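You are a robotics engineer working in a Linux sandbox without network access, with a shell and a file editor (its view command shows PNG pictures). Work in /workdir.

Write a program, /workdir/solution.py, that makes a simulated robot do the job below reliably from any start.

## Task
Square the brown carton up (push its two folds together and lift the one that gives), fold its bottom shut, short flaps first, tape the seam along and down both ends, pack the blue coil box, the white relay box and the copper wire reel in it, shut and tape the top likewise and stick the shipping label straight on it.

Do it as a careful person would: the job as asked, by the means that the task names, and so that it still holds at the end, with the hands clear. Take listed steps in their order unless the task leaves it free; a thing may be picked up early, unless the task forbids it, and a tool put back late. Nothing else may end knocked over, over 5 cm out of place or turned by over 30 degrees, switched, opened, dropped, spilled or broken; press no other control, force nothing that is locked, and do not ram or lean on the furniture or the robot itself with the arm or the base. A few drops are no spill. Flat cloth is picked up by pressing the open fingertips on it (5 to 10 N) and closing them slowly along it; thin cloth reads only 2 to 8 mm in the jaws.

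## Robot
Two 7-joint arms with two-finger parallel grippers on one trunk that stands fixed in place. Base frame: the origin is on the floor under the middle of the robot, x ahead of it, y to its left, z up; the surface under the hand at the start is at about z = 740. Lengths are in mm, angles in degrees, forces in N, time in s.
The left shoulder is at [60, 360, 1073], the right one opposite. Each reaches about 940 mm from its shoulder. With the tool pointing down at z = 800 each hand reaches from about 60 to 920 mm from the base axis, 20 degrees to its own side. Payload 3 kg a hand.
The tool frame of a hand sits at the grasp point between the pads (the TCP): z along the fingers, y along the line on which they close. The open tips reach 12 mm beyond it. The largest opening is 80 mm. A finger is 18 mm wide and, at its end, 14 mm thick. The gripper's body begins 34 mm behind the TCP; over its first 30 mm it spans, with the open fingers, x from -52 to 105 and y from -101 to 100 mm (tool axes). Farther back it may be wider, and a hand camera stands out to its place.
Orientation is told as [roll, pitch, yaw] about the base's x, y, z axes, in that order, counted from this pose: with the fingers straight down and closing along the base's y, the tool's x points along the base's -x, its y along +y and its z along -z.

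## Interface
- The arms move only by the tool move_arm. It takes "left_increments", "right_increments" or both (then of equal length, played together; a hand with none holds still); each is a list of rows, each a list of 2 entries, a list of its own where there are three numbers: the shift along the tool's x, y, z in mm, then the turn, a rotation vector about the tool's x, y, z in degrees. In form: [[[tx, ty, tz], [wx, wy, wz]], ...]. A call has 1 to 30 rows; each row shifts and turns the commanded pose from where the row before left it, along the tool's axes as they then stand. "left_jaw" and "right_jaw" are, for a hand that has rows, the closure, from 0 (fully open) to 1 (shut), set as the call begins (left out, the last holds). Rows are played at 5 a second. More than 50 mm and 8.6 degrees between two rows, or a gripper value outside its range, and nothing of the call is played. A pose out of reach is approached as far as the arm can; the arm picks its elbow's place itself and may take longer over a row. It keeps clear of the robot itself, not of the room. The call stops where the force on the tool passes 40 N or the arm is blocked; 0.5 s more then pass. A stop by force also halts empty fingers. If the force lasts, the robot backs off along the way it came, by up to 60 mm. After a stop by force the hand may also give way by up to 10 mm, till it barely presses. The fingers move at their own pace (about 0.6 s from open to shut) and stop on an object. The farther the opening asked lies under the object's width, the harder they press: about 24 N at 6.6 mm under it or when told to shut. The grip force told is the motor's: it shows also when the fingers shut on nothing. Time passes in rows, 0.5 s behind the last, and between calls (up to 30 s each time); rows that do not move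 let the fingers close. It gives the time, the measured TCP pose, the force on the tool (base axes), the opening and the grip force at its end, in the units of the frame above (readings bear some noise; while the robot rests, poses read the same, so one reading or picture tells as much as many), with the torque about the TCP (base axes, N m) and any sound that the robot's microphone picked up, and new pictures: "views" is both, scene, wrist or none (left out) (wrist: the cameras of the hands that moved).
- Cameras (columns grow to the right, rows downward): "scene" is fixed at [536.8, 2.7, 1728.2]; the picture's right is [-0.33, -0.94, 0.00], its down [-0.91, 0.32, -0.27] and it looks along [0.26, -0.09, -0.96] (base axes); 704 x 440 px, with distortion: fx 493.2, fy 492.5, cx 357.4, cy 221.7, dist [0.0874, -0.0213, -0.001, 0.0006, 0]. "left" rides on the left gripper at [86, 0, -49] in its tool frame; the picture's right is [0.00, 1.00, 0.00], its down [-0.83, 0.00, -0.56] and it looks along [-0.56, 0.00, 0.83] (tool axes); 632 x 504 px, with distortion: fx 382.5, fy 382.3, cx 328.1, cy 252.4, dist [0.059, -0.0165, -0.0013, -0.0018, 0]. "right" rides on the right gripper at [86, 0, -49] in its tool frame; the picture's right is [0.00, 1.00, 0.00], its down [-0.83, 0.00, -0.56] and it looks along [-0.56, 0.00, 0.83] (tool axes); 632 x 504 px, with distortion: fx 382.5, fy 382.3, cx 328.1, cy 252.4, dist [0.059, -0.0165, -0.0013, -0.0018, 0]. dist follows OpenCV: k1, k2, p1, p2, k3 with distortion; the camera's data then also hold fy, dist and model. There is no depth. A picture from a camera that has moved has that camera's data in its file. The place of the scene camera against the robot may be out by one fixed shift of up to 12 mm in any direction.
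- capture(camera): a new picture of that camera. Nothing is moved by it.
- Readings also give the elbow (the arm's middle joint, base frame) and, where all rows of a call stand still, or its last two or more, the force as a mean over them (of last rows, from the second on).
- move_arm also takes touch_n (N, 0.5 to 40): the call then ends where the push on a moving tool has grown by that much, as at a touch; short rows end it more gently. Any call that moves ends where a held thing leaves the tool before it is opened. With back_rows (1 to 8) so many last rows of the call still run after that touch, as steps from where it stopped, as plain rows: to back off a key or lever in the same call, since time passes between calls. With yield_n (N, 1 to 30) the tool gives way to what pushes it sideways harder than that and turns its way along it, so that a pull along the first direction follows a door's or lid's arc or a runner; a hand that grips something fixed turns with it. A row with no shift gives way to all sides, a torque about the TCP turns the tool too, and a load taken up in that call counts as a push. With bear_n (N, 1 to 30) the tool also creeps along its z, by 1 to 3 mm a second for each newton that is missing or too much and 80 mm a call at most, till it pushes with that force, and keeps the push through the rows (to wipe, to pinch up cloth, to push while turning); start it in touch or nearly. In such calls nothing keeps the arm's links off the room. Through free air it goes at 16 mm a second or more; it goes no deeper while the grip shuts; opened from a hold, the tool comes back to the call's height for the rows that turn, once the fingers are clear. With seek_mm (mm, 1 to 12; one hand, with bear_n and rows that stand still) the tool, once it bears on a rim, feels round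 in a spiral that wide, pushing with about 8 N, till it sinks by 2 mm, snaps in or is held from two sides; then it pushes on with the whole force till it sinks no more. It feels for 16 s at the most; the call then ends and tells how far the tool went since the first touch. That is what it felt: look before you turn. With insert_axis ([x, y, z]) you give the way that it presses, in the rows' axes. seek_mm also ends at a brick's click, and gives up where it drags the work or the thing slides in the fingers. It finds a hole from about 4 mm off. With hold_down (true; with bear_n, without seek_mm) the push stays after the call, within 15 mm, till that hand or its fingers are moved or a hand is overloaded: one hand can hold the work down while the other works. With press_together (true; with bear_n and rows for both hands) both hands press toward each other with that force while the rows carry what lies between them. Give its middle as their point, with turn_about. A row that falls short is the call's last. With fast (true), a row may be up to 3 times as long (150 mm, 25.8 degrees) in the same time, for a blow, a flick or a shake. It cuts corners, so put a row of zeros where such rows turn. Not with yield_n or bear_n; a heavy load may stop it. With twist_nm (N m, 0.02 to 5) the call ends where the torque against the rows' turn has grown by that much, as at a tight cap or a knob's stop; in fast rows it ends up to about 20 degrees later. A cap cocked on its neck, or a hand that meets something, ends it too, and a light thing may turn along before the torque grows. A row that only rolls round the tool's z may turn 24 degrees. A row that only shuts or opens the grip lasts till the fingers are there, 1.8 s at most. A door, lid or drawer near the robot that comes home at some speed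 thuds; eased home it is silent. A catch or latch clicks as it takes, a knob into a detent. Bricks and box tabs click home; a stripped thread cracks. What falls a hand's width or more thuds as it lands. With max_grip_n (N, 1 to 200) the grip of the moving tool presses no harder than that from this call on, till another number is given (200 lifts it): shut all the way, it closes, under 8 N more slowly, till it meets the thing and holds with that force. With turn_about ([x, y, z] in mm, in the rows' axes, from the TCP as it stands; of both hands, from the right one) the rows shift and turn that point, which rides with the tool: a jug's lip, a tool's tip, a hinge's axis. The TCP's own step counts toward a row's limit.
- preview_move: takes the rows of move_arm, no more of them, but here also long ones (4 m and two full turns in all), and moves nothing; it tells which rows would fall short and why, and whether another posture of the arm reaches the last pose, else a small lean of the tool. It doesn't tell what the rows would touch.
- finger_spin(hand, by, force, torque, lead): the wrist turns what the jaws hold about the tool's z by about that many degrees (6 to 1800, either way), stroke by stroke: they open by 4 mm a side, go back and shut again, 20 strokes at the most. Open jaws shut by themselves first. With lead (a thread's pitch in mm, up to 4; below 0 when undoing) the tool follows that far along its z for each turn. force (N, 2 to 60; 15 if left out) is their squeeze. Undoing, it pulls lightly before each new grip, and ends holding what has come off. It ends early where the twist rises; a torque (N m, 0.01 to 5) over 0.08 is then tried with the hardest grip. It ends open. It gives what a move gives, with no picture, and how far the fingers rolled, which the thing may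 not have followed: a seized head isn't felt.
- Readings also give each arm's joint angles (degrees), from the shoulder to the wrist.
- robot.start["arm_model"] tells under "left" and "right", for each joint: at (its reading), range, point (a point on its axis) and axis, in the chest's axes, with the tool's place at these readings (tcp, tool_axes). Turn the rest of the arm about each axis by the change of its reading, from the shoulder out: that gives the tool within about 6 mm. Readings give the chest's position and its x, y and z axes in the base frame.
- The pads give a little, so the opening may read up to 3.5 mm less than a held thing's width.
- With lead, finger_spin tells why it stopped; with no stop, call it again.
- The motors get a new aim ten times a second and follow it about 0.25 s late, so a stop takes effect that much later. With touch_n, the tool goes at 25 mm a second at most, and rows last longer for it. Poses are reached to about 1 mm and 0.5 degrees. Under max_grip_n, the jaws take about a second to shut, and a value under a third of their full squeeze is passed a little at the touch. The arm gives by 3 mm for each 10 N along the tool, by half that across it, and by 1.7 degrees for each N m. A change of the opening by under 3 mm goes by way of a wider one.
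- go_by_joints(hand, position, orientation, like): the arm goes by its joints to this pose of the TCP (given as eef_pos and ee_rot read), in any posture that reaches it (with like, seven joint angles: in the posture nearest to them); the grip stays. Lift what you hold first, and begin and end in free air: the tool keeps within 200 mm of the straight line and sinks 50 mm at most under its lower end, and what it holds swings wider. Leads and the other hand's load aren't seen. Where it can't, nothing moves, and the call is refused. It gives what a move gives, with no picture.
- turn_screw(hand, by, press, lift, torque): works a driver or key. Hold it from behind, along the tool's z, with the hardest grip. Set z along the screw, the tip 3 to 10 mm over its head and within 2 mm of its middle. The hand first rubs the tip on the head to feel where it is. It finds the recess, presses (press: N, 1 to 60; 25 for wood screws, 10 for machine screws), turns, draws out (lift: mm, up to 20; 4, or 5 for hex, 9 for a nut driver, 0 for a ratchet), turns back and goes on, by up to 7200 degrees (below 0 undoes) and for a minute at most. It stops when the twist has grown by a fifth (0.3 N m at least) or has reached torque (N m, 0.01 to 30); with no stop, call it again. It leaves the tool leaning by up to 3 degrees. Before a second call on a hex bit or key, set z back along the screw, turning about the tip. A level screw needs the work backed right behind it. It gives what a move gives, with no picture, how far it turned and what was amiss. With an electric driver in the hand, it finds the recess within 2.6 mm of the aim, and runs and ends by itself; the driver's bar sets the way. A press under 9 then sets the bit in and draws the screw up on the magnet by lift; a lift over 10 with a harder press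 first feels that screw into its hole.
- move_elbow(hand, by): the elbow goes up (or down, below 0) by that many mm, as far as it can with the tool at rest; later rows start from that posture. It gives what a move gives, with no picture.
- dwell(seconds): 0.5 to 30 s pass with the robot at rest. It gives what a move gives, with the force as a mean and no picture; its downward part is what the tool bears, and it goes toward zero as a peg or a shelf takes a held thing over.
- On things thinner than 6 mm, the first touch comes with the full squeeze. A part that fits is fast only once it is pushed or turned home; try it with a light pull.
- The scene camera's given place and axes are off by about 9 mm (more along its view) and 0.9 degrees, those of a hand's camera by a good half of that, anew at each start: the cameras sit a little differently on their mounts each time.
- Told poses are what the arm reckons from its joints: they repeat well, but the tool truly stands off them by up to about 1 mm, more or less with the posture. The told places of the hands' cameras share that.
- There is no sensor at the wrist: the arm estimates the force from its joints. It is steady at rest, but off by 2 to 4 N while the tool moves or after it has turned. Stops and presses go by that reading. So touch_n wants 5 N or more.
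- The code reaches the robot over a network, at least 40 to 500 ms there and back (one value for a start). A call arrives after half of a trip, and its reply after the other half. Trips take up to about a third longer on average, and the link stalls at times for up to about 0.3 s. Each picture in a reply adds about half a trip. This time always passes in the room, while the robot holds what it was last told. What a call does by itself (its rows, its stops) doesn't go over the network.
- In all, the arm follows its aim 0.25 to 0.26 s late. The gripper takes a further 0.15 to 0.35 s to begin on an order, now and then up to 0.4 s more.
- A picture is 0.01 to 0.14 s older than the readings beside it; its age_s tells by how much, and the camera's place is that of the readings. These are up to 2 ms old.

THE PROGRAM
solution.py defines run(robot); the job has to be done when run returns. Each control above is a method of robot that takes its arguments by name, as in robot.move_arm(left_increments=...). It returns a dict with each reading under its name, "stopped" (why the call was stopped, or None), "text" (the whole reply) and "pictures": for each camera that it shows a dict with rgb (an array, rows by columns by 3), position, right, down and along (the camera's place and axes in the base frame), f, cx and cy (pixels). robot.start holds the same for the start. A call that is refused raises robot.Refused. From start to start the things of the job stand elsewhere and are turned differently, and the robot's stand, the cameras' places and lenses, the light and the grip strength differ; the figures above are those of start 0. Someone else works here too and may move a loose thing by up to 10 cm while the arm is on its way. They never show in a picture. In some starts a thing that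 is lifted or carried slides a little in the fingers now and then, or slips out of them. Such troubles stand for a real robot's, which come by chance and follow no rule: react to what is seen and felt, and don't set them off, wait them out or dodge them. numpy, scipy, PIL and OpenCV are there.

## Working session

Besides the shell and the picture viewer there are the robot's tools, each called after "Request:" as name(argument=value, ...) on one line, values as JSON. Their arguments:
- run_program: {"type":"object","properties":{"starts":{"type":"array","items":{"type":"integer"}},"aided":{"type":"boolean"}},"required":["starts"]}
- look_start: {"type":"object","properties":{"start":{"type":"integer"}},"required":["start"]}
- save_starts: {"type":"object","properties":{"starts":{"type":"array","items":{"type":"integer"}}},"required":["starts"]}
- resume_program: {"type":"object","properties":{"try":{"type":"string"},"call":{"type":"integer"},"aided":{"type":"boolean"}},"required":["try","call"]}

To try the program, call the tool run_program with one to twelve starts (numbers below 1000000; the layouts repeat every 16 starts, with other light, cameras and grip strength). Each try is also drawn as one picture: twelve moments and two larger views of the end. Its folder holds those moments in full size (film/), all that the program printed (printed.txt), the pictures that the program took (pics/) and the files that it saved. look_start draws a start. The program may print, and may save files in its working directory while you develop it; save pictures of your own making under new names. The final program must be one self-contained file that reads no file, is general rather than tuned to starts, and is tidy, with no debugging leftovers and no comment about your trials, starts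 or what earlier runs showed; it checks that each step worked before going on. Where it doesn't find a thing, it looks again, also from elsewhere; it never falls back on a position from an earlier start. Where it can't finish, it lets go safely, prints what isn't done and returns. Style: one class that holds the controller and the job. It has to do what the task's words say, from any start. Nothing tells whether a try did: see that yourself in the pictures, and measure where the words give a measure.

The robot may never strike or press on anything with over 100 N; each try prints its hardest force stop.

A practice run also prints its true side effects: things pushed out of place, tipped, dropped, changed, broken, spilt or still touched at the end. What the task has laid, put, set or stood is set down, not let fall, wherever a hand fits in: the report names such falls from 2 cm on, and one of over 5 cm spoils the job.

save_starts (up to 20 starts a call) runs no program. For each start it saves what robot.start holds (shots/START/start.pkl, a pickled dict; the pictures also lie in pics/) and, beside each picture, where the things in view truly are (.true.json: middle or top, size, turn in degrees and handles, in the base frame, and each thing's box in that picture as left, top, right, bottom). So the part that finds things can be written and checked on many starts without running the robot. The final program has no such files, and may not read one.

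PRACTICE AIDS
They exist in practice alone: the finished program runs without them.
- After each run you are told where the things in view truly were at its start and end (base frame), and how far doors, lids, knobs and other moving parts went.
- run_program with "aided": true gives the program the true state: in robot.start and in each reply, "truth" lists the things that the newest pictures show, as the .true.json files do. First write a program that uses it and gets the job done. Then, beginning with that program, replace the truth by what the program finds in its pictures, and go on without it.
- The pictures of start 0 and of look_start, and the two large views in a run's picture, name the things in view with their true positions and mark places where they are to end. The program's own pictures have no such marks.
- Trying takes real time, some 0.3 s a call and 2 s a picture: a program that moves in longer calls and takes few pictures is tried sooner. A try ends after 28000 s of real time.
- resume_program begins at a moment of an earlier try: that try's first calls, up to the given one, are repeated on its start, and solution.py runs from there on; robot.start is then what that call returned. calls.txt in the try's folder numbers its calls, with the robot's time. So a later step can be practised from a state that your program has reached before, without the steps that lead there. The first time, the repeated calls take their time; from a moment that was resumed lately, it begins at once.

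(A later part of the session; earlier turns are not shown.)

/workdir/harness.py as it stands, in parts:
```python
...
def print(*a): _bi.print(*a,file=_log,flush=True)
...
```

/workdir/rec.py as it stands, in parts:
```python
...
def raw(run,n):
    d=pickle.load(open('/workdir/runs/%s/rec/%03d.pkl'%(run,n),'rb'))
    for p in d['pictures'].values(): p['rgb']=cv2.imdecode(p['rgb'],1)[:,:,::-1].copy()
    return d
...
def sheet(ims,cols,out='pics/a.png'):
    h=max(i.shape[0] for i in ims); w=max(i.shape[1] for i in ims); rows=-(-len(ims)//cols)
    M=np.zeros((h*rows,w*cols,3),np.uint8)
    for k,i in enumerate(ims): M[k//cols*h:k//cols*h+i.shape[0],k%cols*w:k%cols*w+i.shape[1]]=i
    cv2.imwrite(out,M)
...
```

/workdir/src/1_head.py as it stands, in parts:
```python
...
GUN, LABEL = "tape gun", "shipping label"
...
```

```bash
cd /workdir; sed -n 1,330p src/5_job.py
```

```text
    # ------------------------------------------------------------ handling loose things

    def look_again(self, name, hand, tolerance=15):
        """Update a thing's place from the hand's newest picture; it must still be about there."""
        before = self.places[name]
        sight = self.spot(name, [self.pictures[hand]], before, 40)
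        if sight is None:
            self.rise(hand, height=1000)
            self.find(name)
            raise RuntimeError(f"the {name} isn't where it was")
        self.places[name] = sight.place
        if (np.linalg.norm(sight.place[:2] - before[:2]) > tolerance
                or abs(wrap(sight.place[2] - before[2], 0, THINGS[name].period)) > 10):
            raise RuntimeError(f"the {name} has moved")

    def pick(self, name, hand, pose_at, opening, width):
        """Go to a thing, looking at it on the way, and grip it; `pose_at(place)` is the grasp."""
        pose = pose_at(self.places[name])
        hover = shifted(pose, -HOVER * pose[1][:, 2])
        self.travel(**{hand: [shifted(hover, 70 * Z), hover]}, jaws={hand: opening}, views="wrist")
        self.look_again(name, hand)
        pose = pose_at(self.places[name])
        self.move(**{hand: shifted(pose, -45 * pose[1][:, 2])}, step=25, views="wrist" if name in GOODS else None)
        if name in GOODS:
            self.look_again(name, hand, 6)
            pose = pose_at(self.places[name])
        if self.move(**{hand: pose}, step=10, touch=12):
            raise RuntimeError(f"the fingers met something above the {name}")
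        if abs(self.grip(hand, 0) - width + 1) > 5:
            self.grip(hand, opening)
            raise RuntimeError(f"the {name} isn't well in the jaws")
        self.held[hand] = SimpleNamespace(name=name, pose=pose, opening=opening, width=width)

    def set_down(self, hand, pose, lift):
        """Carry what the hand holds to a pose, lower it till it stands, and let go."""
        held = self.held[hand]
        above = shifted(pose, lift * Z)
        self.rise(hand, height=above[0][2])
        self.travel(**{hand: [above, shifted(pose, 25 * Z)]}, step=30, degrees=7)
        self.move(**{hand: pose}, step=6, touch=8)
        self.grip(hand, held.opening)
        del self.held[hand]
        self.move(**{hand: shifted(self.aim[hand], -HOVER * pose[1][:, 2])}, views="wrist")

    def shift(self, name, spot, grasp, setting):
        """Move a loose thing to another place on the table."""
        hand, thing = grasp.hand, THINGS[name]
        other = "left" if hand == "right" else "right"
        if abs(self.aim[other][0][1]) < 500:
            self.park(other)
        self.pick(name, hand, lambda place: self.grasp_pose(name, place, grasp), grasp.opening, thing.size[1])
        start, end = self.aim[hand], self.grasp_pose(name, spot, setting)
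        way = np.vstack([disc(120, 0) * k + start[0] + (end[0] - start[0]) * share
                         for k in (0.3, 0.65, 1) for share in np.linspace(0, 1, 12)])
        obstacles = self.obstacles(name) + [self.carton_solid()]
        lift = next((lift for lift in (45, 60, 100) if clearance(way + (lift - 30) * Z, obstacles) > 8), 200)
        self.set_down(hand, end, lift)
        self.places[name] = spot
        self.look_again(name, hand)
        self.rise(hand)

    def drag(self, hand, start, end, opening, press):
        """Press the fingertips on a thing, by so many mm, and slide it along the table."""
        self.travel(**{hand: [shifted(start, 130 * Z - 30 * start[1][:, 2]), shifted(start, 25 * Z)]},
                    jaws={hand: opening})
        self.move(**{hand: shifted(start, -press * Z)}, step=8, rest=1)
        self.move(**{hand: shifted(end, -press * Z)}, step=12, degrees=3, rest=1)
        self.move(**{hand: [shifted(end, 30 * Z), shifted(end, 130 * Z - 30 * end[1][:, 2])]})

    def nudge_good(self, name, spot, way):
        """Slide a good that can't be gripped where it stands."""
        hand = way[0]
        self.park("left" if hand == "right" else "right")
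        pose = self.nudging(name, self.places[name], *way)
        self.travel(**{hand: shifted(pose, 60 * Z - HOVER * pose[1][:, 2])}, jaws={hand: 80}, views="wrist")
        self.look_again(name, hand)
        self.drag(hand, *(self.nudging(name, place, *way) for place in (self.places[name], spot)), 4, 4)
        self.places[name] = spot
        self.rise(hand)
        self.find(name)

    def arrange(self, goods, keep_free):
        """Move goods about until these are out of the way and stand fit for packing."""
        for _ in range(4):
            for action, name, spot, *way in self.plan_moves(goods, keep_free):
                action(name, spot, *way)
                if np.linalg.norm(self.places[name][:2] - spot[:2]) > 8:
                    break
            else:
                return
        raise RuntimeError("the goods are still in the way")

    def let_go(self):
        """Put back what the hands still hold, but for the sticky label, and take them up and away."""
        for hand in HANDS:
            held = self.held.get(hand)
            try:
                if held and self.opening(hand) < held.width / 2:
                    del self.held[hand]
                elif held and held.name == GUN:
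                    self.put_gun_back()
                elif held and held.name in GOODS:
                    self.set_down(hand, held.pose, 180)
                if hand not in self.held and self.opening(hand) < 10:
                    self.grip(hand, 40)
                self.rise(hand, height=max(1000, self.aim[hand][0][2] + 20))
            except RuntimeError as trouble:
                print(f"Taking the {hand} hand away: {trouble}")
        self.unwind(*(hand for hand in HANDS if hand not in self.held and self.aim[hand][0][2] > 990))

    # ------------------------------------------------------------ erecting the carton

    def make_room(self):
        """Choose where to open the carton, and move the goods that are in the way."""
        self.site = self.choose_site()
        keep_free = np.vstack([self.opening_room(self.site)[0], self.working_room()])
        self.arrange(GOODS, keep_free[keep_free[:, 2] < TABLE + 65])

    def drag_carton(self, start, end, height):
        """Slide the carton along the table under the right hand's open fingertips."""
        self.drag("right", *(at_tip(on_table(place, height), leaning(-axes(place[2])[0], 0))
                             for place in (start, end)), 80, 7)

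    def square_up(self):
        """Open the flat carton and fold it beyond square, so that it springs back to square."""
        for _ in range(8):
            state = self.carton_now()
            off_site = abs(state[:3] - self.site) / (12, 12, 4)
            if state[3] > 70 or self.stance != "lying":
                return
            if state[3] > 15:
                self.overfold(state[:3], state[3])
            elif off_site.max() > 1:
                middles = [place - vec(*axes(place[2])[1][:2], 0) * SHORT for place in (state[:3], self.site)]
                self.drag_carton(*middles, 11.6)
                self.carton[:3] = self.site
            else:
                self.pop_open(state[:3])
        raise RuntimeError("the carton doesn't stay square")

    def squeeze(self, yaw):
        """The force with which the hands press toward each other across this direction."""
        return (self.force("left") - self.force("right")) @ axes(yaw)[1] / 2

    def pop_open(self, site):
        """Push the two folds together and lift the right one, which gives."""
        def left(press):
            return at_left_fold(site, 1, -press, 1.6)

        self.travel([at_left_fold(site, 0, 12, 120), at_left_fold(site, 0, 12, 25)],
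                    [at_right_fold(site, 0, -12, 125), at_right_fold(site, 0, -12, 30)],
                    jaws={"left": 56, "right": 56})
        self.move(at_left_fold(site, 1, 8, 4), at_right_fold(site, 0, -8, 10), step=10)
        self.move([left(-4), left(11)], [at_right_fold(site, 0, press, 7.5) for press in (-4, 11)],
                  step=3, rest=2)
        self.move(right=at_right_fold(site, 0, 11, 31), step=6, rest=2)
        self.move(left(4), [at_right_fold(site, 20, 6), at_right_fold(site, 27, 4), at_right_fold(site, 33, 4)],
                  step=6, rest=3)
        if self.squeeze(site[2]) > 16:
            self.move(left(2), [at_right_fold(site, 20, 0), at_right_fold(site, 0, 5, 10)], step=10)
            self.move(at_left_fold(site, 1, 12, 4), at_right_fold(site, 0, -12, 10), step=8)
            self.rise(*HANDS, height=900)
            return
        self.move(right=[at_right_fold(site, angle, 4) for angle in (39, 45)], step=10, rest=1)
        self.move(left=at_left_fold(site, 22, -2, 8.2), step=10)
        self.move(right=[at_right_fold(site, angle, 2) for angle in (50, 55, 60)], step=10, rest=4)
        self.move(right=[at_right_fold(site, 45, -1), at_right_fold(site, 30, -6),
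                         at_right_fold(site, 22, -20)], step=12)
        self.move([at_left_fold(site, 22, 15, 14), at_left_fold(site, 10, 30, 180)],
                  [at_right_fold(site, 22, -22, 10), at_right_fold(site, 22, -22, 130)])
        self.carton[3] = 21

    def overfold(self, site, angle):
        """Lead the risen fold over to the other side, as far as the creases go, and back."""
        beside = astride_fold(site, angle, -10, -10)
        self.travel([at_left_fold(site, 12, 20, 130), at_left_fold(site, 12, 14, 25)],
                    [shifted(beside, 80 * Z), shifted(beside, 25 * Z)], jaws={"left": 56, "right": 50})
        self.move(at_left_fold(site, 12, 10, 7), astride_fold(site, angle, -3, -8), step=12)
        self.move(at_left_fold(site, 12, 1.5, 5.2), astride_fold(site, angle, 2, 2), step=4)
        self.move(at_left_fold(site, 24, 2.5, 8.8),
                  [astride_fold(site, a, 3, 2) for a in np.linspace(angle, 70, 8)[1:]], step=10)
        upright = range(74, 99, 6)
        self.move([at_left_fold(site, 24, max(3, 27 - 74 * cos(a) / sin(a)), 8.8) for a in upright],
                  [astride_fold(site, a, 8, 1) for a in upright], step=6, rest=1)
        self.move(left=[at_left_fold(site, 24, 45, 20), at_left_fold(site, 24, 85, 150),
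                        at_left_fold(site, 0, 220, 250)])
        self.move(right=[astride_fold(site, a, 7) for a in np.linspace(102, 133, 8)], step=10, rest=10)
        self.move(right=[astride_fold(site, a, 0) for a in range(125, 74, -10)], step=15, rest=1)
        self.move(right=shifted(self.aim["right"], 100 * Z - 30 * axes(site[2])[1]))
        self.carton[3] = 78

    def tumble(self, tumble, start, end, stance, state):
        """Squeeze the carton between both hands, turn it, and see that it is as meant."""
        def both(*pairs):
            return {hand: list(poses) for hand, poses in zip(HANDS, zip(*pairs))}

        def at(progress, lift, press):
            return tumbling(tumble, start, end, progress, lift, press)

        self.travel(**both(at(0, 110, -40), at(0, 0, -18)), jaws={"left": 44, "right": 44})
        trouble = None
        try:
            self.move(**both(at(0, 0, -6)), step=8)
            self.move(**both(at(0, 0, 5)), step=3, rest=2)
            if self.squeeze(start[2]) < 4:
                raise RuntimeError("the carton isn't between the hands")
            self.move(**both(*(at(k, 11, 5) for k in np.linspace(0, 1, 10))), step=15, degrees=5)
            self.move(**both(at(1, -1, 5)), step=4, rest=1)
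        except RuntimeError as error:
            trouble = error
        apart = {hand: side * axes(end[2])[1] for hand, side in HANDS.items()}
        self.move(**{hand: shifted(self.aim[hand], 23 * apart[hand]) for hand in HANDS}, step=10)
        self.move(**{hand: shifted(self.aim[hand], 27 * apart[hand] + 130 * Z) for hand in HANDS})
        self.before_turn = self.stance, self.carton
        self.stance, self.carton = stance, state
        self.view_carton()
        if trouble or self.stance != stance:
            raise RuntimeError(trouble or "the carton hasn't turned")

    def stand_up(self):
        """Stand the squared carton on its top flaps."""
        self.square_up()
        if self.stance == "lying":
            state, end = self.carton, standing_place(self.site)
            start = state[:3] - vec(*axes(state[2])[1][:2], 0) * 112 * cos(state[3]) / sin(state[3])
            self.tumble(STAND_UP, start, end, "bottom up", vec(*end[:2], -90, 88, 0, 0, 0, 0))

    def turn_over(self):
        """Turn the carton end over end, in two quarter turns, onto its taped bottom."""
        turns = {"bottom up": (ONTO_END, TURNING, TURNING - 15 * X, "on end"),
                 "on end": (ONTO_BOTTOM, TURNING - 15 * X, TURNING + 20 * X, "upright")}
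        self.carton_now()
        while self.stance in turns:
            tumble, start, end, stance = turns[self.stance]
            if (abs(self.carton[:3] - start) > (15, 15, 6)).any():
                self.tumble(SWIVEL, self.carton[:3], start, self.stance, vec(*start, *self.carton[3:]))
            self.tumble(tumble, self.carton[:3], end, stance, vec(*end, 90, 0, 0, 0, 0))

    # ------------------------------------------------------------ flaps

    def hinges(self):
        """The middle of each upper flap's hinge, with the direction outward from it."""
        s, w = axes(self.carton[2])
        middle = vec(*self.carton[:2], MIDDLE[self.stance])
        return {FAR: (middle + s * LONG + Z * SHORT_WALL, s), NEAR: (middle - s * LONG + Z * SHORT_WALL, -s),
                LEFT: (middle + w * SHORT + Z * LONG_WALL, w), RIGHT: (middle - w * SHORT + Z * LONG_WALL, -w)}

    def align(self):
        """Lead the standing carton by its right flap to the working place."""
        for _ in range(3):
            start = self.carton_now().copy()
            if (abs(start[:3] - WORK) < (18, 18, 6)).all():
                return
            angle = np.clip(start[RIGHT], -60, 30)

            def pose(progress, radius=58):
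                place = start[:3] + (WORK - start[:3]) * progress
                s, w = axes(place[2])
                along = Z * cos(angle) + w * sin(angle)
                hinge = vec(*place[:2], MIDDLE[self.stance] + LONG_WALL + 1) - w * (SHORT + CARD / 2)
                return hinge + radius * along, frame(-along, -s)

            self.travel(right=[shifted(pose(0, 110), 40 * Z), pose(0, 110), pose(0)], jaws={"right": 56})
            if self.grip("right", 0) < 0.5:
                raise RuntimeError("the flap isn't in the jaws")
            self.move(right=[pose(k) for k in np.linspace(0.2, 1, 5)], step=15, degrees=5)
            self.grip("right", 40)
            self.move(right=[pose(1, 110), shifted(pose(1, 110), 40 * Z)])
            self.carton[:3] = WORK
        raise RuntimeError("the carton doesn't stay at the working place")

    def splay(self, left_flap, right_flap):
        """Bend two opposite flaps outward till they stay out of the way."""
        leans = {LEFT: (5, 20), RIGHT: (5, 20), NEAR: (5, 20), FAR: (0, 8)}
        for _ in range(3):
            state = self.carton_now()
            if max(state[left_flap], state[right_flap]) < -45:
                return
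            hinges = self.hinges()
            flaps = dict(zip(HANDS, (left_flap, right_flap)))
            first = {hand: np.clip(state[flap], -60, 40) for hand, flap in flaps.items()}

            def at(hand, angle, radius=58, gap=0):
                lean = np.interp(angle, [-60, 0], leans[flaps[hand]])
                return inside_flap(*hinges[flaps[hand]], angle, radius, lean, gap)

            self.travel(*([at(hand, 0, 135, 12 + max(first[hand], 0)), at(hand, first[hand], 58, 12)]
                          for hand in HANDS), jaws={"left": 56, "right": 56})
            bends = np.linspace(0, max(first.values()) + 105, 12)
            self.move(*([at(hand, max(first[hand] - bend, -105)) for bend in bends] for hand in HANDS),
                      step=15, rest=2)
            retreat = (-70, 65, 5), (-40, 75, 10), (-25, 140, 10), (-40, 150, 30)
            self.travel(*([within_reach(hand, at(hand, *way)) for way in retreat] for hand in HANDS), step=20)
            self.carton[[left_flap, right_flap]] = -60
        raise RuntimeError("the flaps don't stay spread")

    def open_out(self):
        self.align()
        self.splay(LEFT, RIGHT)
        if self.stance == "upright":
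            self.splay(NEAR, FAR)

    def fold_short_flaps(self):
        """Fold both short flaps well in at once; they spring back only part of the way."""
        hinges, first = self.hinges(), np.minimum(self.carton[[NEAR, FAR]], 60)

        def both(angles, gap=0.0, up=0.0):
            near, far = angles
            lean = np.interp(far, [-60, 0, 80], [-8, 0, 18])
            radii = np.interp(angles, [20, 80], [58, 40])
            return (shifted(outside_flap(*hinges[NEAR], near, radii[0], 28, gap * 1.8), up * Z),
                    shifted(outside_flap(*hinges[FAR], far, radii[1], lean, gap), up * Z))

        def paths(*pairs):
            return [list(poses) for poses in zip(*pairs)]

        self.travel(*paths(both(first, 12, 110), both(first, 12)), jaws={"left": 56, "right": 56})
        steps = np.linspace(first, (130, 130), int((130 - first.min()) / 10) + 1)
        self.move(*paths(*(both(angles, -2 * (angles.min() < 0)) for angles in steps)), step=12, rest=5)
        self.move(*paths(both((100, 100)), both((70, 70), 8), both((70, 70), 20, 70)), step=15)
        self.carton[[NEAR, FAR]] = 65
        self.travel(right=self.lookout("right"), views="both")
        if self.find_carton()[[NEAR, FAR]].min() < 35:
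            raise RuntimeError("a short flap hasn't stayed folded")

    def on_short_flaps(self, up, lean=3.0):
        """The left hand's open fingers on both short flaps, near the left wall."""
        s, w = axes(self.carton[2])
        return at_tip(self.hinges()[LEFT][0] - 35 * w + up * Z, frame(0.1 * s - w * sin(lean) - Z, w))
```

```bash
cd /workdir; sed -n 331,640p src/5_job.py; cat src/9_tail.py
```

```text
    def fold_right_flap(self, holding=False):
        """Fold the right long flap down and keep the right hand on it.

        The left hand, if it is holding the short flaps down, leans away to let the flap pass.
        """
        hinge, out = self.hinges()[RIGHT]
        first = min(self.carton[RIGHT], 80)
        angles = (*np.arange(first, 88, 11), 92, 96)

        def at(angle, gap=0.0):
            return outside_flap(hinge + 20 * axes(self.carton[2])[0], out, angle, 58 if angle < 50 else 50, 42, gap)

        self.travel(right=[shifted(at(first, 24), 70 * Z), at(first, 24)], jaws={"right": 40})
        held = [self.on_short_flaps(-20, np.interp(angle, [10, 45], [3, 11])) for angle in angles]
        self.move(held if holding else None, [at(angle, -2 * (angle < 50)) for angle in angles], step=12, rest=2)
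        self.carton[[NEAR, FAR, RIGHT]] = 90

    def astride_seam(self, angle, gap=0.0, up=0.0):
        """The left hand at the left flap's near end; once that is shut, on both long flaps."""
        hinge, w = self.hinges()[LEFT]
        s = axes(self.carton[2])[0]
        if angle < 0:
            point = hinge + w * (CARD * cos(angle) - FLAP * sin(angle) - 2) + Z * (FLAP * cos(angle) - 18)
        else:
            point = hinge + w * (CARD * cos(angle) - 58 * sin(angle)) + Z * (58 * cos(angle) + CARD * sin(angle))
        return at_tip(point + w * (gap - 22) - s * 85 + Z * up, leaning(-s, 45), x=9)

    def shut(self):
        """Fold the short flaps, then the long ones, and leave the left hand holding them down."""
        if self.carton_now()[4:].min() > 25:
            self.fold_right_flap()
        else:
            self.open_out()
            self.fold_short_flaps()
            s, w = axes(self.carton[2])
            self.move(left=[self.on_short_flaps(85), self.on_short_flaps(50)], jaws={"left": 80})
            self.move(left=self.on_short_flaps(-20), step=12)
            self.fold_right_flap(holding=True)
            self.move(left=[self.on_short_flaps(15, 11), shifted(self.on_short_flaps(70), 20 * w),
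                            shifted(self.on_short_flaps(100), 60 * w - 60 * s)], views="both")
            if self.find_carton()[RIGHT] < 60:
                raise RuntimeError("the right flap isn't under the fingers")
        first = min(self.carton[LEFT], 80)
        self.travel(left=[self.astride_seam(first, 18, 70), self.astride_seam(first, 18, max(first / 4, 0))],
                    jaws={"left": 44})
        self.move(left=[*(self.astride_seam(angle) for angle in (*np.arange(first, 88, 11), 92, 98)),
                        self.astride_seam(98, 0, -5)], step=12, rest=2)
        self.move(right=[shifted(self.aim["right"], 50 * Z - 30 * axes(self.carton[2])[1]),
                         self.lookout("right")], views="both")
        self.carton[LEFT] = 90
        if self.find_carton()[4:].min() < 60:
            raise RuntimeError("the flaps aren't shut")

    # ------------------------------------------------------------ taping

    def top(self):
        """The middle of the shut carton's upper face."""
        return vec(*self.carton[:2], MIDDLE[self.stance] + LONG_WALL + CARD / 2)

    def beyond_far_end(self):
        """Two poses that lead the gun, nose down, from the right to above the carton's far end."""
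        above = [rolling(self.top(), self.carton[2], 138, 20, 90, pitch, 0) for pitch in (80, 88)]
        return [shifted(above[0], -150 * axes(self.carton[2])[1]), above[1]]

    def take_gun(self):
        def grasp(place):
            return on_table(place, 28.6), leaning(-axes(place[2])[0], 0)

        self.travel(right=(vec(560, -500, 1050), TOOL_DOWN))
        self.unwind("right")
        self.pick(GUN, "right", grasp, 60, 22.5)
        self.gun_home = self.places[GUN], self.aim["right"]
        self.rise("right", height=970)
        self.move(right=self.beyond_far_end(), step=30, degrees=6, views="wrist")

    def put_gun_back(self):
        """Level the gun beside the carton and lay it where it was."""
        place, pose = self.gun_home
        position, rotation = self.aim["right"]
        if rotation[2, 2] > -0.5:
            s, w = axes(self.carton[2])
            self.move(right=[(position + 40 * Z, turn(Z, 6) @ rotation),
                             (self.top() - 20 * s - 230 * w + 110 * Z, leaning(-s, 0))], step=40, degrees=7)
        self.set_down("right", pose, 100)
        self.places[GUN], self.gun_home = place, None

    def fetch_gun(self):
        """Lay the gun back in its place after it has slipped out of the jaws."""
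        home, self.gun_home = self.gun_home[0], None
        self.find(GUN)
        obstacles = self.obstacles(GUN) + [self.carton_solid()]
        grasp = next((grasp for grasp in self.moving_grasps(GUN, self.places[GUN], obstacles, ["right"])
                      if self.grasp_room(GUN, home, grasp, obstacles) > 4), None)
        if grasp is None:
            raise RuntimeError("the gun can't be gripped where it lies")
        self.gun_home = home, self.grasp_pose(GUN, home, grasp)
        self.shift(GUN, home, grasp, grasp)
        self.gun_home = None

    def roll_tape(self):
        """Run the gun up the far end, along the seam and down the near end, and cut the tape."""
        top, yaw, far, near = self.top(), self.carton[2], LONG + CARD, -LONG - CARD
        s, w = axes(yaw)
        offset, droop = self.gun_seat()

        def at(*point):
            position, rotation = rolling(top, yaw, *point)
            return position - rotation @ droop.T @ offset, rotation @ droop.T

        def roll(*points, sound="rip"):
            self.move(right=[at(*point) for point in points], step=8, degrees=4, rest=4)
            return sound in self.heard

        def lay_tail(along, slope, pitch, first, *heights):
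            """Roll over an end wall, pressing harder at each height till tape is heard to come off."""
            press = next((press for press in range(6, 31, 3) if roll((along, first, slope, pitch, press))), 0)
            for height in heights if press else ():
                any(roll((along, height, slope, pitch, press + more)) for more in (3, 6, 9))
            return press

        self.call("move_elbow", hand="right", by=150)
        self.move(right=[at(138, 0, 90, 88, 0), at(126, -46, 90, 85, 0)], step=20)
        if not lay_tail(far, 90, 85, -46, -30, -11):
            raise RuntimeError("the tape doesn't take on the far end")
        roll(*((far, 0, slope, 76 + slope / 10, 9) for slope in (90, 70, 45, 20, 0)), (105, 0, 0, 75, 11))
        height = next((height for height in range(0, -9, -2) if roll((82, height, 0, 73, 11))), -4) - 1.5
        if not roll((60, height, 0, 70, 11), (0, height, 0, 65, 10)):
            raise RuntimeError("the tape doesn't run off the roll")
        pin = outside_flap(top - CARD * Z + SHORT * w - 20 * s, w, 90, 22, 32)
        self.move(left=[shifted(self.aim["left"], 37 * Z - 10 * s),
                        shifted(self.aim["left"], 52 * Z + 110 * w - 20 * s), shifted(pin, 40 * Z)],
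                  jaws={"left": 40})
        self.move(left=shifted(pin, -8 * Z), step=10)
        roll((-50, height, 0, 55, 10), (-108, height, 0, 46, 10))
        self.move(right=[at(near - 8, 8, 0, 40, 0), at(near - 20, 10, -90, 28, 0),
                         at(near - 10, -11, -90, 15, 0)], step=14, degrees=6)
        lay_tail(near, -90, 15, -11, -31, -47)
        roll((near, -45, -90, 20, 2), (near, -45, -90, 40, 2))
        for pitch in (45, 49, 53):
            if roll((near, -45, -90, pitch, 8), sound="snap"):
                break
        self.move(right=[at(-135, -45, -90, pitch, 0), at(-170, -40, -90, pitch, 0),
                         shifted(at(-168, 60, -90, 50, 0), -50 * w)], step=20)

    def taped(self):
        """Whether tape is seen along the whole seam and down both ends."""
        if self.carton_now()[4:].min() < 60:
            return False
        top, (s, w), end = self.top(), axes(self.carton[2]), LONG + CARD
        if self.tape_cover(top - 102 * s, s, 204, Z) < 0.9:
            return False
        self.travel(looking(top - 250 * s + 40 * w + 90 * Z, top - end * s - 20 * Z),
                    within_reach("right", looking(top + 220 * s - 90 * w + 90 * Z, top + end * s - 20 * Z)),
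                    views="wrist")
        tails = [self.tape_cover(top + side * end * s - 10 * Z, -Z, 28, side * s) for side in (1, -1)]
        self.rise(*HANDS, height=1050)
        return min(tails) > 0.8

    def seal(self):
        """Shut the flaps on top and tape them, unless that is seen to be done."""
        if self.gun_home:
            self.fetch_gun()
        if self.taped():
            return
        self.shut()
        self.take_gun()
        self.roll_tape()
        self.put_gun_back()
        self.rise(*HANDS, height=1000)
        if not self.taped():
            raise RuntimeError("the tape doesn't cover the seam and both ends")

    # ------------------------------------------------------------ packing and labelling

    def pack(self, name):
        """Set one good on the carton's floor, with the hand turned so that it fits in."""
        thing = THINGS[name]
        self.open_out()
        contents = self.contents()
        fallen_in = contents > self.filled.setdefault(name, contents) + 400
        self.park("right")
        if name not in self.places:
            try:
                self.find(name)
            except RuntimeError:
                if fallen_in:
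                    return
                raise
        self.arrange([name], placed(disc(90, 0), self.carton))
        grasp = self.packing_grasps(name, self.places[name])[0]
        self.pick(name, "left", lambda place: self.grasp_pose(name, place, grasp), grasp.opening, thing.size[1])
        del self.places[name]
        lean, shift, _, (along, across, height), roll = thing.pack
        s, w = axes(self.carton[2])
        pose = at_tip(on_table(self.carton, height) + s * along + w * across, turn(w, -roll) @ leaning(-w, lean))
        above = shifted(pose, (190 - height) * Z)
        self.rise("left", height=above[0][2])
        self.travel(left=[above, shifted(pose, 30 * Z)], step=35)
        self.move(left=pose, step=6, touch=14)
        self.grip("left", thing.size[1] + (22 if roll else 10))
        del self.held["left"]
        self.move(left=[shifted(pose, 20 * Z - 0.3 * roll * s), shifted(above, -roll * s)], step=20, views="both")
        lid = 0.7 * plate(*thing.size[:2], 0) + (thing.size[2] + 5) * Z
        middle = on_table(self.carton) + s * along + w * (across - shift)
        score, _ = self.search(lambda place: [("not card", [placed(lid, place)])], "any", middle[:2], 18,
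                               [self.carton[2] + 90], [self.pictures["left"]], 3.0)
        if score < 0.5:
            raise RuntimeError(f"the {name} isn't seen in the carton")

    def pinching(self, place, back=0.0, up=0.0):
        """The left jaws above and below the label's free end."""
        ahead, left = axes(place[2])
        return at_tip(on_table(place, 74.6 + up) - ahead * (36 + back), frame(ahead - Z, left))

    def take_label(self):
        """Pinch the label's free end and peel it off upward."""
        def room(shift):
            poses = [self.pinching(self.places[LABEL], back, up) for back, up in ((0, 0), (45, 0), (45, 60))]
            return clearance(hand_points(poses, 44), [self.carton_solid(self.carton + np.pad(shift, (0, 6)))])

        state = self.carton_now()
        w = axes(state[2])[1][:2]
        shift = next((-k * w for k in range(0, 100, 15) if room(-k * w) > 12), -100 * w)
        if shift.any():
            self.drag_carton(state[:3], state[:3] + vec(*shift, 0), self.top()[2] - TABLE)
            self.carton[:2] += shift
            self.view_carton()
        place = self.places[LABEL]
        ahead = axes(place[2])[0]
        self.travel(left=looking(on_table(place, 260) - 190 * ahead, on_table(place, 75)), views="wrist")
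        self.look_again(LABEL, "left")
        place = self.places[LABEL]
        self.travel(left=[self.pinching(place, 45, 80), self.pinching(place, 45)], jaws={"left": 44})
        self.move(left=self.pinching(place), step=12)
        self.grip("left", 0)
        self.held["left"] = SimpleNamespace(name=LABEL, width=0)
        self.move(left=self.pinching(place, 0, 130), step=10, views="both")

    def stick_label(self):
        """Lay the label on the left flap, free end first, pin it, let go and dab it down."""
        if "left" not in self.held:
            if self.labelled():
                return
            self.take_label()
        s, w = axes(self.carton[2])
        line = self.top() + 38 * w

        def laying(angle, up, back=0.0):
            return at_tip(line + s * (45 - 82 * cos(angle) - back) + Z * (82 * sin(angle) + up), frame(s - Z, w))

        def dabbing(along, up):
            return at_tip(line + s * along + Z * up, leaning(s, 20), x=9)

        self.travel(left=[laying(53, 50), laying(53, 8)], step=30)
        self.move(left=[laying(53, -2), laying(45, -2), laying(35, -2), laying(25, -2), laying(15, -1),
                        laying(9, 0)], step=8, views="both")
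        self.travel(right=[dabbing(85, 110), within_reach("right", dabbing(85, 20))], jaws={"right": 16})
        self.move(right=[dabbing(34, 12), dabbing(34, -4)], step=8, rest=1)
        self.move(left=laying(9, 6), jaws={"left": 14}, rest=4)
        del self.held["left"]
        self.move(left=[laying(9, 6, 15), laying(9, 6, 40)], step=6)
        self.move(left=shifted(laying(9, 90, 60), 130 * w))
        for along in (5, -20, -45):
            self.move(right=[dabbing(along + 25, 15), dabbing(along, 15), dabbing(along, -4)], step=10, rest=1)
        self.move(right=[dabbing(-45, 30), dabbing(-45, 110)])
        if not self.labelled():
            raise RuntimeError("the label isn't seen straight on the top")

    def labelled(self):
        """Whether the whole label is seen on the carton's top, in line with the seam."""
        state = self.carton_now()
        pictures = list(self.pictures.values())

        def model(place):
            return [placed(plate(100, 64, self.top()[2] - TABLE), place)]

        score, place = self.search(lambda place: [("light", model(place))], "any", state[:2], 60,
                                   state[2] + np.arange(-20, 21, 5), pictures, 3.0)
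        place, share, _ = self.refine(model, "not card", place, vec(10, 10, 6), pictures, (10, 5, 2))
        return score > 0.5 and share > 0.5 and abs(place[2] - state[2]) < 8

    # ------------------------------------------------------------ the job

    def steps(self):
        return [("find the things", self.survey),
                ("make room", self.make_room),
                ("square the carton up", self.square_up),
                ("stand it up", self.stand_up),
                ("shut and tape the bottom", self.seal),
                ("turn it over", self.turn_over),
                *((f"pack the {name}", lambda name=name: self.pack(name)) for name in GOODS),
                ("shut and tape the top", self.seal),
                ("stick the label on", self.stick_label)]

    def attempt(self, title, step):
        for _ in range(8):
            try:
                step()
                return True
            except RuntimeError as trouble:
                print(f"Trying to {title}: {trouble}")
                self.let_go()
        return False

    def run(self):
        steps = self.steps()
        while steps and self.attempt(*steps[0]):
            steps.pop(0)
        self.attempt("take the hands away", lambda: self.park(*HANDS))
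        print("Not done: " + "; ".join(title for title, _ in steps) if steps else "The job is done.")


def run(robot):
    CartonPacker(robot).run()
```

```bash
cd /workdir; cat rec.py | head -80; cat harness.py; cat exp4.py; ls runs 2>/dev/null | tail -3; ls | head -80
```

```text
import sys,pickle,glob,time,numpy as np,json
from types import SimpleNamespace as NS
exec(''.join(open(f).read() for f in sorted(glob.glob('/workdir/src/*.py'))))
np.set_printoptions(precision=1,suppress=True,linewidth=200)
def raw(run,n):
    d=pickle.load(open('/workdir/runs/%s/rec/%03d.pkl'%(run,n),'rb'))
    for p in d['pictures'].values(): p['rgb']=cv2.imdecode(p['rgb'],1)[:,:,::-1].copy()
    return d
def load(run,n,j=None):
    d=raw(run,n)
    if j is None:
        j=CartonPacker(NS(start=d['readings'])); vars(j).update(d['state'])
    j.readings=d['readings']; j.pictures={c:j.develop(c,p) for c,p in d['pictures'].items()}
    for c,p in d['pictures'].items():
        P=j.pictures[c]; P.rgb=cv2.undistort(p['rgb'],P.lens,vec(*p['dist']))
    j.truth={t['name']:t for t in d['truth']}
    return j
def recs(run): return sorted(int(f[-7:-4]) for f in glob.glob('/workdir/runs/%s/rec/*.pkl'%run))
def draw(j,P,parts=(),scale=1,col=(0,255,0),im=None):
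    if im is None: im=cv2.resize(P.rgb[:,:,::-1].copy(),None,fx=scale,fy=scale,interpolation=cv2.INTER_CUBIC)
    for part in parts:
        px,d=j.project(P,np.array(part))
        if d.min()>15: cv2.polylines(im,[cv2.convexHull(np.int32(((px+.5)*scale-.5)*16))],True,col,1,cv2.LINE_AA,4)
    return im
def sheet(ims,cols,out='pics/a.png'):
    h=max(i.shape[0] for i in ims); w=max(i.shape[1] for i in ims); rows=-(-len(ims)//cols)
    M=np.zeros((h*rows,w*cols,3),np.uint8)
    for k,i in enumerate(ims): M[k//cols*h:k//cols*h+i.shape[0],k%cols*w:k%cols*w+i.shape[1]]=i
    cv2.imwrite(out,M)
if __name__=='__main__':  # rec.py run cols scale n[:cams] ...
    run=sys.argv[1]; ims=[]; sc=float(sys.argv[3])
    for a in sys.argv[4:]:
        n,_,cams=a.partition(':'); d=raw(run,int(n))
        for c,p in d['pictures'].items():
            if not cams or c[0] in cams:
                im=cv2.resize(p['rgb'][:,:,::-1],None,fx=sc,fy=sc,interpolation=cv2.INTER_AREA if sc<1 else cv2.INTER_CUBIC)
                if c!='scene': im=im[::-1,::-1].copy()
                cv2.putText(im,n+c[0],(3,14),0,.5,(0,255,255),1); ims.append(im)
    sheet(ims,int(sys.argv[2]))


# ======== development harness ========
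import sys as _sys, os as _os, pickle as _pk, time as _tm, builtins as _bi, traceback as _tb
np.set_printoptions(precision=1,suppress=True,linewidth=250)
_log=open('log.txt','w')
def print(*a): _bi.print(*a,file=_log,flush=True)
_TN={GUN:'red tape gun'}
class Dev(CartonPacker):
    truth={}; n=0; fresh=[]
    def call(s,control,**k):
        t=_tm.process_time(); r=super().call(control,**k); s.n+=1
        for x in r.get('truth') or []: s.truth[x['name']]=x
        s.fresh=r.get('truth') or s.fresh
        if r.get('pictures'):
            _os.makedirs('rec',exist_ok=True)
            _pk.dump(dict(readings={a:b for a,b in s.readings.items() if a not in('pictures',)},truth=s.fresh,state=s.dump(),
                pictures={c:{**p,'rgb':cv2.imencode('.png',np.uint8(p['rgb'])[:,:,::-1])[1]} for c,p in r['pictures'].items()}),open('rec/%03d.pkl'%s.n,'wb'))
        return r
    def dump(s): return {a:b for a,b in vars(s).items() if a not in('robot','pictures','readings') and not callable(b)}
    def where(s): return '>'.join(f.name for f in _tb.extract_stack()[:-2] if f.filename.endswith('solution.py') and f.name not in('run','attempt','<lambda>','<module>','move','travel','spot_carton','find_carton','refine','search','carton_now'))
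    def move(s,left=None,right=None,**k):
        try: return super().move(left,right,**k)
        finally:
            o=''
            for h,p in(('left',left),('right',right)):
                if p is None: continue
                g=p if isinstance(p,tuple) else p[-1]; P,R=s.pose(h); q=np.array(s.readings[h+'_joint angles'])
                lim=np.minimum(q-[-164,-99,-164,6,-164,-33,-209],[164,99,164,174,164,179,119]-q)
                o+=' %s%s e%.1f F%s w%.1f'%(h[0],P.round().astype(int),np.linalg.norm(P-g[0]),s.force(h).round().astype(int),s.opening(h))+(' LIM%d=%d'%(lim.argmin()+1,q[lim.argmin()]) if lim.min()<8 else '')
                if h=='right' and 'right' in s.held: o+=' T%.2f el%d'%(vec(*s.readings['right_wrist_torque'])@R[:,2],s.readings['right_elbow'][2])
            print('%3d %5.1f %s%s %s %s%s'%(s.n,s.readings['time_s'],s.where(),o,s.heard[:60],'PIC' if k.get('views') else '',' STOP '+s.readings['stopped'][:100] if s.readings['stopped'] else ''))
            if k.get('views') and s.held: s.inhand()
    def inhand(s):
        for h,t in s.held.items():
            for x in s.fresh:
                if x['name']==_TN.get(t.name,t.name): P,R=s.pose(h); print('      !inhand',t.name,R.T@(vec(*x['centre'])-P),R.T@(vec(*x['handles'][0])-P) if x.get('handles') else '')
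    def true_place(s,n):
        t=next((x for x in s.fresh if x['name']==_TN.get(n,n)),None)
        if not t: return None
        if n==GUN: return vec(*(vec(*t['handles'][0])+57*axes(t['yaw'])[0])[:2],t['yaw']) if 'handles' in t else None
        return vec(*t['centre'][:2],t['yaw']+90*(n==LABEL))
    def spot(s,n,pics,near=None,span=125):
        r=super().spot(n,pics,near,span)
        if 'calibrate' not in s.where():
            t=s.true_place(n); e=None
            if r and t is not None: e=r.place-t; e[2]=wrap(e[2],0,THINGS[n].period)
            print('      spot',n,[p.camera for p in pics],r and '%s sc%.2f sh%.2f'%(r.place,r.score,r.share),'err',e, '' if r else t)
        return r
    def spot_carton(s,pics,stance,guess,span=125,swing=15):
        r=super().spot_carton(pics,stance,guess,span,swing)
        if 'calibrate' not in s.where():
            T={x['name'][13:]:x for x in s.fresh if x['name'].startswith('brown carton')}; e=''
            if '' in T:
                c=vec(*T['']['centre'])
                if stance=='lying': e=r.place[:3]-vec(*c[:2],T['']['yaw']+90)
                else:
                    f=carton_plates(r.place,stance)[[1,3]].mean(1); d=f-c; d=d[np.linalg.norm(d,axis=1).argmin()]
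                    e=vec(*d,wrap(r.place[2]-T['']['yaw'],0,90))
            print('      carton',stance,''.join(p.camera[0] for p in pics),r.place.round().astype(int),'sc%.2f sh%.2f'%(r.score,r.share),'err',e,' '.join(''.join(w[0] for w in n.split())+'=%d'%t['now'] for n,t in sorted(T.items()) if 'now' in t and ('wall' not in n or n=='left wall')))
        return r
    def calibrate(s,pics):
        super().calibrate(pics); print('      mounts',s.mounts)
    def tape_cover(s,*a):
        r=super().tape_cover(*a); print('      !tape %.2f'%r); return r
    def refine(s,m,f,*a):
        r=super().refine(m,f,*a)
        if len(a[0])!=8 and s.where().split('>')[-1] in('gun_seat','labelled'): print('      !fit',r[0],'%.2f'%r[1])
        return r
    def search(s,*a):
        r=super().search(*a)
        if s.where().split('>')[-1] in('pack','labelled') and a[1]=='any': print('      !search %.2f'%r[0],r[1])
        return r
    def choose_site(s):
        r=super().choose_site(); p,sp=s.opening_room(r); print('      site',r,'room %.0f spare %.0f'%(clearance(p,s.obstacles(*GOODS)),sp),'table',s.table,'clutter',len(s.clutter)); return r
    def attempt(s,title,step):
        titles=[t for t,_ in s.steps()]; k=titles.index(title) if title in titles else -1
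        if 0<=k<FIRST: return True
        if k>LAST: return False
        print('== %d %s call %d t %.1f cpu %.0f'%(k,title,s.n,s.readings['time_s'],_tm.process_time()))
        _pk.dump(s.dump(),open('cp%d.pkl'%k,'wb'))
        if not(ONCE and k>=3): return super().attempt(title,step)
        for i in range(ONCE):
            try: step(); return True
            except RuntimeError as e:
                print('FAILED',title,e)
                keep=s.pictures; s.pictures={}
                for c in('scene',*HANDS): s.call('capture',camera=c)
                s.pictures=keep
                if i==ONCE-1: raise SystemExit
                s.let_go()
def run(robot):
    j=Dev(robot)
    if RESUME: vars(j).update(_pk.load(open('/workdir/runs/%s/cp%d.pkl'%(RESUME,FIRST),'rb')))
    try: j.run()
    except Exception: print(_tb.format_exc()); raise

def run(robot):
    j=Dev(robot); vars(j).update(_pk.load(open('/workdir/runs/%s/rec/%03d.pkl'%REC,'rb'))['state']); j.aim={h:j.pose(h) for h in HANDS}
    try: body(j)
    except Exception: print(_tb.format_exc())
    for c in('scene',*HANDS): j.call('capture',camera=c)
def J(j): print('   J',*[vec(*j.readings[h+'_joint angles']).round() for h in HANDS])
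067_start16
068_start16
069_start16
__pycache__
arms.py
build.sh
ctest.py
dev.py
dry.py
ed.py
exp1.py
exp2.py
exp3.py
exp4.py
expbase.py
gtest.py
guns.json
harness.py
kin.py
last.sh
layouts.py
lg
m.sh
mont.py
mtest.py
ov
pall.sh
pdraw.py
pics
ptest.py
py
rec.py
rtest.py
runs
shots
show.py
solution.py
src
start0
t.py
t2.py
tails.py
tools_sheet.py
ttest.py
vis.py
vtest.py
```

```bash
cd /workdir; ls runs/066_start30/rec | tail -30 | tr '\n' ' '; echo; ls runs/066_start33/rec | tail -30| tr '\n' ' '; echo; ls runs/066_start39/rec | tail -30| tr '\n' ' '; echo; ls runs/066_start36/rec | tail -30| tr '\n' ' '; cat > t2.py <<'E'
from rec import *
for run,n in (('066_start30',132),('066_start33',117),('066_start39',245)):
    d=raw(run,n); print(run,list(d['pictures']),[t for t in d['truth'] if 'gun' in t['name']], d['state']['gun_home'], d['state']['places'].get(GUN), d['state']['carton'])
E
./py t2.py; ./show.py 066_start36 -a 208-230 | cut -c1-220
```

```text
126.pkl 127.pkl 132.pkl 133.pkl 134.pkl 135.pkl 136.pkl 137.pkl 138.pkl 139.pkl 140.pkl 141.pkl 142.pkl 143.pkl 144.pkl 145.pkl 149.pkl 151.pkl 156.pkl 158.pkl 160.pkl 161.pkl 162.pkl 163.pkl 164.pkl 165.pkl 166.pkl 167.pkl 168.pkl 169.pkl 
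128.pkl 129.pkl 130.pkl 133.pkl 138.pkl 140.pkl 142.pkl 143.pkl 144.pkl 145.pkl 146.pkl 147.pkl 148.pkl 149.pkl 150.pkl 151.pkl 155.pkl 157.pkl 162.pkl 164.pkl 166.pkl 167.pkl 168.pkl 169.pkl 170.pkl 171.pkl 172.pkl 173.pkl 174.pkl 175.pkl 
257.pkl 258.pkl 262.pkl 264.pkl 269.pkl 271.pkl 273.pkl 274.pkl 275.pkl 276.pkl 277.pkl 278.pkl 279.pkl 280.pkl 281.pkl 282.pkl 287.pkl 289.pkl 294.pkl 296.pkl 298.pkl 299.pkl 300.pkl 301.pkl 302.pkl 303.pkl 304.pkl 305.pkl 306.pkl 307.pkl 
246.pkl 247.pkl 248.pkl 249.pkl 250.pkl 251.pkl 252.pkl 253.pkl 254.pkl 255.pkl 256.pkl 257.pkl 258.pkl 259.pkl 262.pkl 263.pkl 264.pkl 265.pkl 266.pkl 267.pkl 268.pkl 269.pkl 270.pkl 271.pkl 272.pkl 273.pkl 274.pkl 275.pkl 276.pkl 277.pkl 066_start30 ['scene'] [{'name': 'red tape gun', 'centre': [689.0, -540.0, 767.0], 'size': [307.0, 125.0, 58.0], 'yaw': 25.0, 'tilt': 174, 'foot_top_z': [721.0, 812.0], 'handles': [[597.0, -563.0, 758.0]]}] None [ 766.4 -547.8   -6.2] [691.6 -95.7 -24.2  86.8  87.7  88.7  90.8  88.6]
066_start33 ['scene'] [] None [ 729.4 -593.    -8.9] [ 698.4 -134.1  -28.6   87.3   85.9   87.8   87.7  105. ]
066_start39 ['scene'] [] None [ 734.2 -562.3    9.2] [ 680.9 -125.4  -32.1   92.5   81.1   91.3   85.3   83.9]
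--- 066_start36
208 574.4 pack l[730 -95 941] e1.2 F[3 0 0] w74.0 PIC
208 !search 0.95 [757.1 -121.9 60]
== 7 pack the white call 208 t 574.4 cpu 40
209 579.3 align>view_l[606 81 1102] e1.0 F[5 1 -2] w74.0 r[607 -320 1101] e1.1 F[-2 2 2] w56.2 PIC
 upright srl [681 -125 -31 92 -57 -54 -55 -55] sc0.86 sh0.96 err [0.8 0.1 0.5 0.4] bbf=90 btf=-55 fbf=90 ftf=-55 ltf=-57 lw=87 rbf=89 rtf=-56
 upright srl [681 -125 -31 92 -57 -54 -55 -55] sc0.87 sh0.96 err [0.8 0.1 0.5 0.4] bbf=90 btf=-55 fbf=90 ftf=-55 ltf=-57 lw=87 rbf=89 rtf=-56
 upright srl [681 -125 -31 92 -57 -54 -55 -55] sc0.87 sh0.96 err [0.8 0.1 0.5 0.4] bbf=90 btf=-55 fbf=90 ftf=-55 ltf=-57 lw=87 rbf=89 rtf=-56
 upright srl [681 -125 -31 92 -57 -54 -55 -55] sc0.87 sh0.96 err [0.8 0.1 0.5 0.4] bbf=90 btf=-55 fbf=90 ftf=-55 ltf=-57 lw=87 rbf=89 rtf=-56
210 583.1 pack>park r[370 -540 1029] e0.9 F[0 1 -1] w56.2 PIC
211 587.5 pack>pick l[751 148 882] e0.6 F[6 2 -4] w67.0 PIC
 spot white L [722.5 148.4 0] sc0.49 sh0.94 err [-0.5 0.4 0]
212 589.0 pack>pick l[726 149 816] e0.8 F[6 2 -4] w67.0 PIC
 spot white L [721.5 147.9 0.1] sc0.35 sh0.89 err [-1.5 -0.1 0.1]
213 591.7 pack>pick l[710 148 773] e0.9 F[0 1 1] w67.0
214 593.6 pick>grip l[710 148 773] e1.0 F[0 0 1] w44.8
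215 595.3 pack>rise l[709 148 942] e1.6 F[0 0 0] w45.2
216 596.5 pack l[709 140 942] e255.6 F[0 1 3] w0.0 thud STOP stopped in row 3 (left hand): the held thing left the tool; the commanded pose is now the measured o
FAILED pack the white stopped in row 3 (left hand): the held thing left the tool; the commanded pose is now the measured one
220 599.4 let_go>grip l[709 140 942] e0.4 F[0 2 2] w40.0
221 600.4 let_go>rise l[710 140 1000] e0.9 F[0 0 2] w40.0
222 601.3 let_go>rise r[370 -540 1050] e0.2 F[0 0 0] w56.2
223 605.6 align>view_l[608 81 1101] e0.8 F[-2 0 4] w40.0 r[605 -321 1103] e2.3 F[-1 1 0] w56.2 PIC
 upright srl [681 -125 -31 92 -57 -54 -56 -55] sc0.87 sh0.95 err [0.9 -0.1 0.5 0.4] bbf=90 btf=-55 fbf=90 ftf=-55 ltf=-57 lw=87 rbf=89 rtf=-56
 upright srl [681 -125 -31 92 -57 -54 -56 -55] sc0.87 sh0.95 err [0.9 -0.1 0.5 0.4] bbf=90 btf=-55 fbf=90 ftf=-55 ltf=-57 lw=87 rbf=89 rtf=-56
 upright srl [681 -125 -31 92 -57 -54 -56 -55] sc0.87 sh0.95 err [0.9 -0.1 0.5 0.4] bbf=90 btf=-55 fbf=90 ftf=-55 ltf=-57 lw=87 rbf=89 rtf=-56
 upright srl [681 -125 -31 92 -57 -54 -56 -55] sc0.87 sh0.95 err [0.9 -0.1 0.5 0.4] bbf=90 btf=-55 fbf=90 ftf=-55 ltf=-57 lw=87 rbf=89 rtf=-56
224 609.8 pack>park r[369 -540 1029] e1.2 F[-1 0 1] w56.2 PIC
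225 613.6 find>park l[369 540 1029] e1.1 F[-2 -2 3] w40.0 r[369 -540 1029] e1.0 F[0 0 2] w56.2 PIC
 spot white S None err None [750 85 133]
226 617.6 pack>find l[560 201 1061] e1.3 F[-3 -1 5] w40.0 PIC
 spot white L None err None [750 85 133]
227 621.7 find>park l[370 539 1028] e1.6 F[-5 -2 3] w40.0 PIC
228 623.9 pack>find r[559 -479 1060] e1.7 F[-2 0 2] w56.2 PIC
 spot white R None err None [750 85 133]
229 626.4 find>park r[369 -540 1029] e1.2 F[0 1 1] w56.2 PIC
230 629.6 pack>find r[558 -199 1060] e2.3 F[0 2 0] w56.2 PIC
 spot white R None err None [750 85 133]
```

```bash
cd /workdir; ls runs/066_start30/rec | tr '\n' ' '; echo; ls runs/066_start33/rec | tr '\n' ' '; echo;  ls runs/066_start39/rec | tail -45| tr '\n' ' '; cat > t2.py <<'E'
from rec import *
ims=[]
for run,n,c in (('066_start30',132,'scene'),('066_start30',135,'right'),('066_start33',117,'scene'),('066_start33',120,'right'),('066_start39',245,'scene'),('066_start36',226,'left')):
    d=raw(run,n); print(run,list(d['pictures']),[t for t in d['truth'] if 'gun' in t['name'] or 'white' in t['name']])
    if c in d['pictures']:
        im=d['pictures'][c]['rgb'][:,:,::-1]
        ims.append(im if c=='scene' else im[::-1,::-1])
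sheet(ims,2)
E
./py t2.py
```

```text
001.pkl 002.pkl 003.pkl 004.pkl 005.pkl 006.pkl 007.pkl 014.pkl 016.pkl 019.pkl 024.pkl 035.pkl 045.pkl 053.pkl 055.pkl 061.pkl 067.pkl 071.pkl 075.pkl 081.pkl 084.pkl 086.pkl 091.pkl 092.pkl 093.pkl 094.pkl 099.pkl 100.pkl 108.pkl 110.pkl 112.pkl 117.pkl 119.pkl 124.pkl 125.pkl 126.pkl 127.pkl 132.pkl 133.pkl 134.pkl 135.pkl 136.pkl 137.pkl 138.pkl 139.pkl 140.pkl 141.pkl 142.pkl 143.pkl 144.pkl 145.pkl 149.pkl 151.pkl 156.pkl 158.pkl 160.pkl 161.pkl 162.pkl 163.pkl 164.pkl 165.pkl 166.pkl 167.pkl 168.pkl 169.pkl 
001.pkl 002.pkl 003.pkl 004.pkl 005.pkl 006.pkl 007.pkl 014.pkl 016.pkl 017.pkl 024.pkl 026.pkl 027.pkl 032.pkl 033.pkl 040.pkl 042.pkl 044.pkl 049.pkl 060.pkl 070.pkl 078.pkl 080.pkl 086.pkl 090.pkl 094.pkl 099.pkl 102.pkl 104.pkl 109.pkl 110.pkl 111.pkl 112.pkl 117.pkl 118.pkl 119.pkl 120.pkl 121.pkl 122.pkl 123.pkl 124.pkl 125.pkl 126.pkl 127.pkl 128.pkl 129.pkl 130.pkl 133.pkl 138.pkl 140.pkl 142.pkl 143.pkl 144.pkl 145.pkl 146.pkl 147.pkl 148.pkl 149.pkl 150.pkl 151.pkl 155.pkl 157.pkl 162.pkl 164.pkl 166.pkl 167.pkl 168.pkl 169.pkl 170.pkl 171.pkl 172.pkl 173.pkl 174.pkl 175.pkl 
238.pkl 239.pkl 240.pkl 245.pkl 246.pkl 247.pkl 248.pkl 249.pkl 250.pkl 251.pkl 252.pkl 253.pkl 254.pkl 255.pkl 256.pkl 257.pkl 258.pkl 262.pkl 264.pkl 269.pkl 271.pkl 273.pkl 274.pkl 275.pkl 276.pkl 277.pkl 278.pkl 279.pkl 280.pkl 281.pkl 282.pkl 287.pkl 289.pkl 294.pkl 296.pkl 298.pkl 299.pkl 300.pkl 301.pkl 302.pkl 303.pkl 304.pkl 305.pkl 306.pkl 307.pkl 066_start30 ['scene'] [{'name': 'white relay box', 'centre': [692.0, 269.0, 757.0], 'size': [70.0, 45.0, 34.0], 'yaw': -22.0, 'tilt': 0, 'foot_top_z': [740.0, 774.0]}, {'name': 'red tape gun', 'centre': [689.0, -540.0, 767.0], 'size': [307.0, 125.0, 58.0], 'yaw': 25.0, 'tilt': 174, 'foot_top_z':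 [721.0, 812.0], 'handles': [[597.0, -563.0, 758.0]]}]
066_start30 ['right'] [{'name': 'white relay box', 'centre': [692.0, 269.0, 757.0], 'size': [70.0, 45.0, 34.0], 'yaw': -22.0, 'tilt': 0, 'foot_top_z': [740.0, 774.0]}, {'name': 'red tape gun', 'centre': [689.0, -540.0, 767.0], 'size': [307.0, 125.0, 58.0], 'yaw': 25.0, 'tilt': 174, 'foot_top_z': [721.0, 812.0], 'handles': [[597.0, -563.0, 758.0]]}]
066_start33 ['scene'] [{'name': 'white relay box', 'centre': [660.0, 270.0, 757.0], 'size': [70.0, 45.0, 34.0], 'yaw': 30.0, 'tilt': 0, 'foot_top_z': [740.0, 774.0]}]
066_start33 ['right'] [{'name': 'white relay box', 'centre': [660.0, 270.0, 757.0], 'size': [70.0, 45.0, 34.0], 'yaw': 30.0, 'tilt': 0, 'foot_top_z': [740.0, 774.0]}]
066_start39 ['scene'] [{'name': 'white relay box', 'centre': [696.0, -89.0, 760.0], 'size': [70.0, 45.0, 34.0], 'yaw': 58.0, 'tilt': 0, 'foot_top_z': [743.0, 777.0]}]
066_start36 ['left'] [{'name': 'white relay box', 'centre': [750.0, 85.0, 762.0], 'size': [70.0, 45.0, 34.0], 'yaw': 133.0, 'tilt': 90, 'foot_top_z': [740.0, 785.0]}]
```

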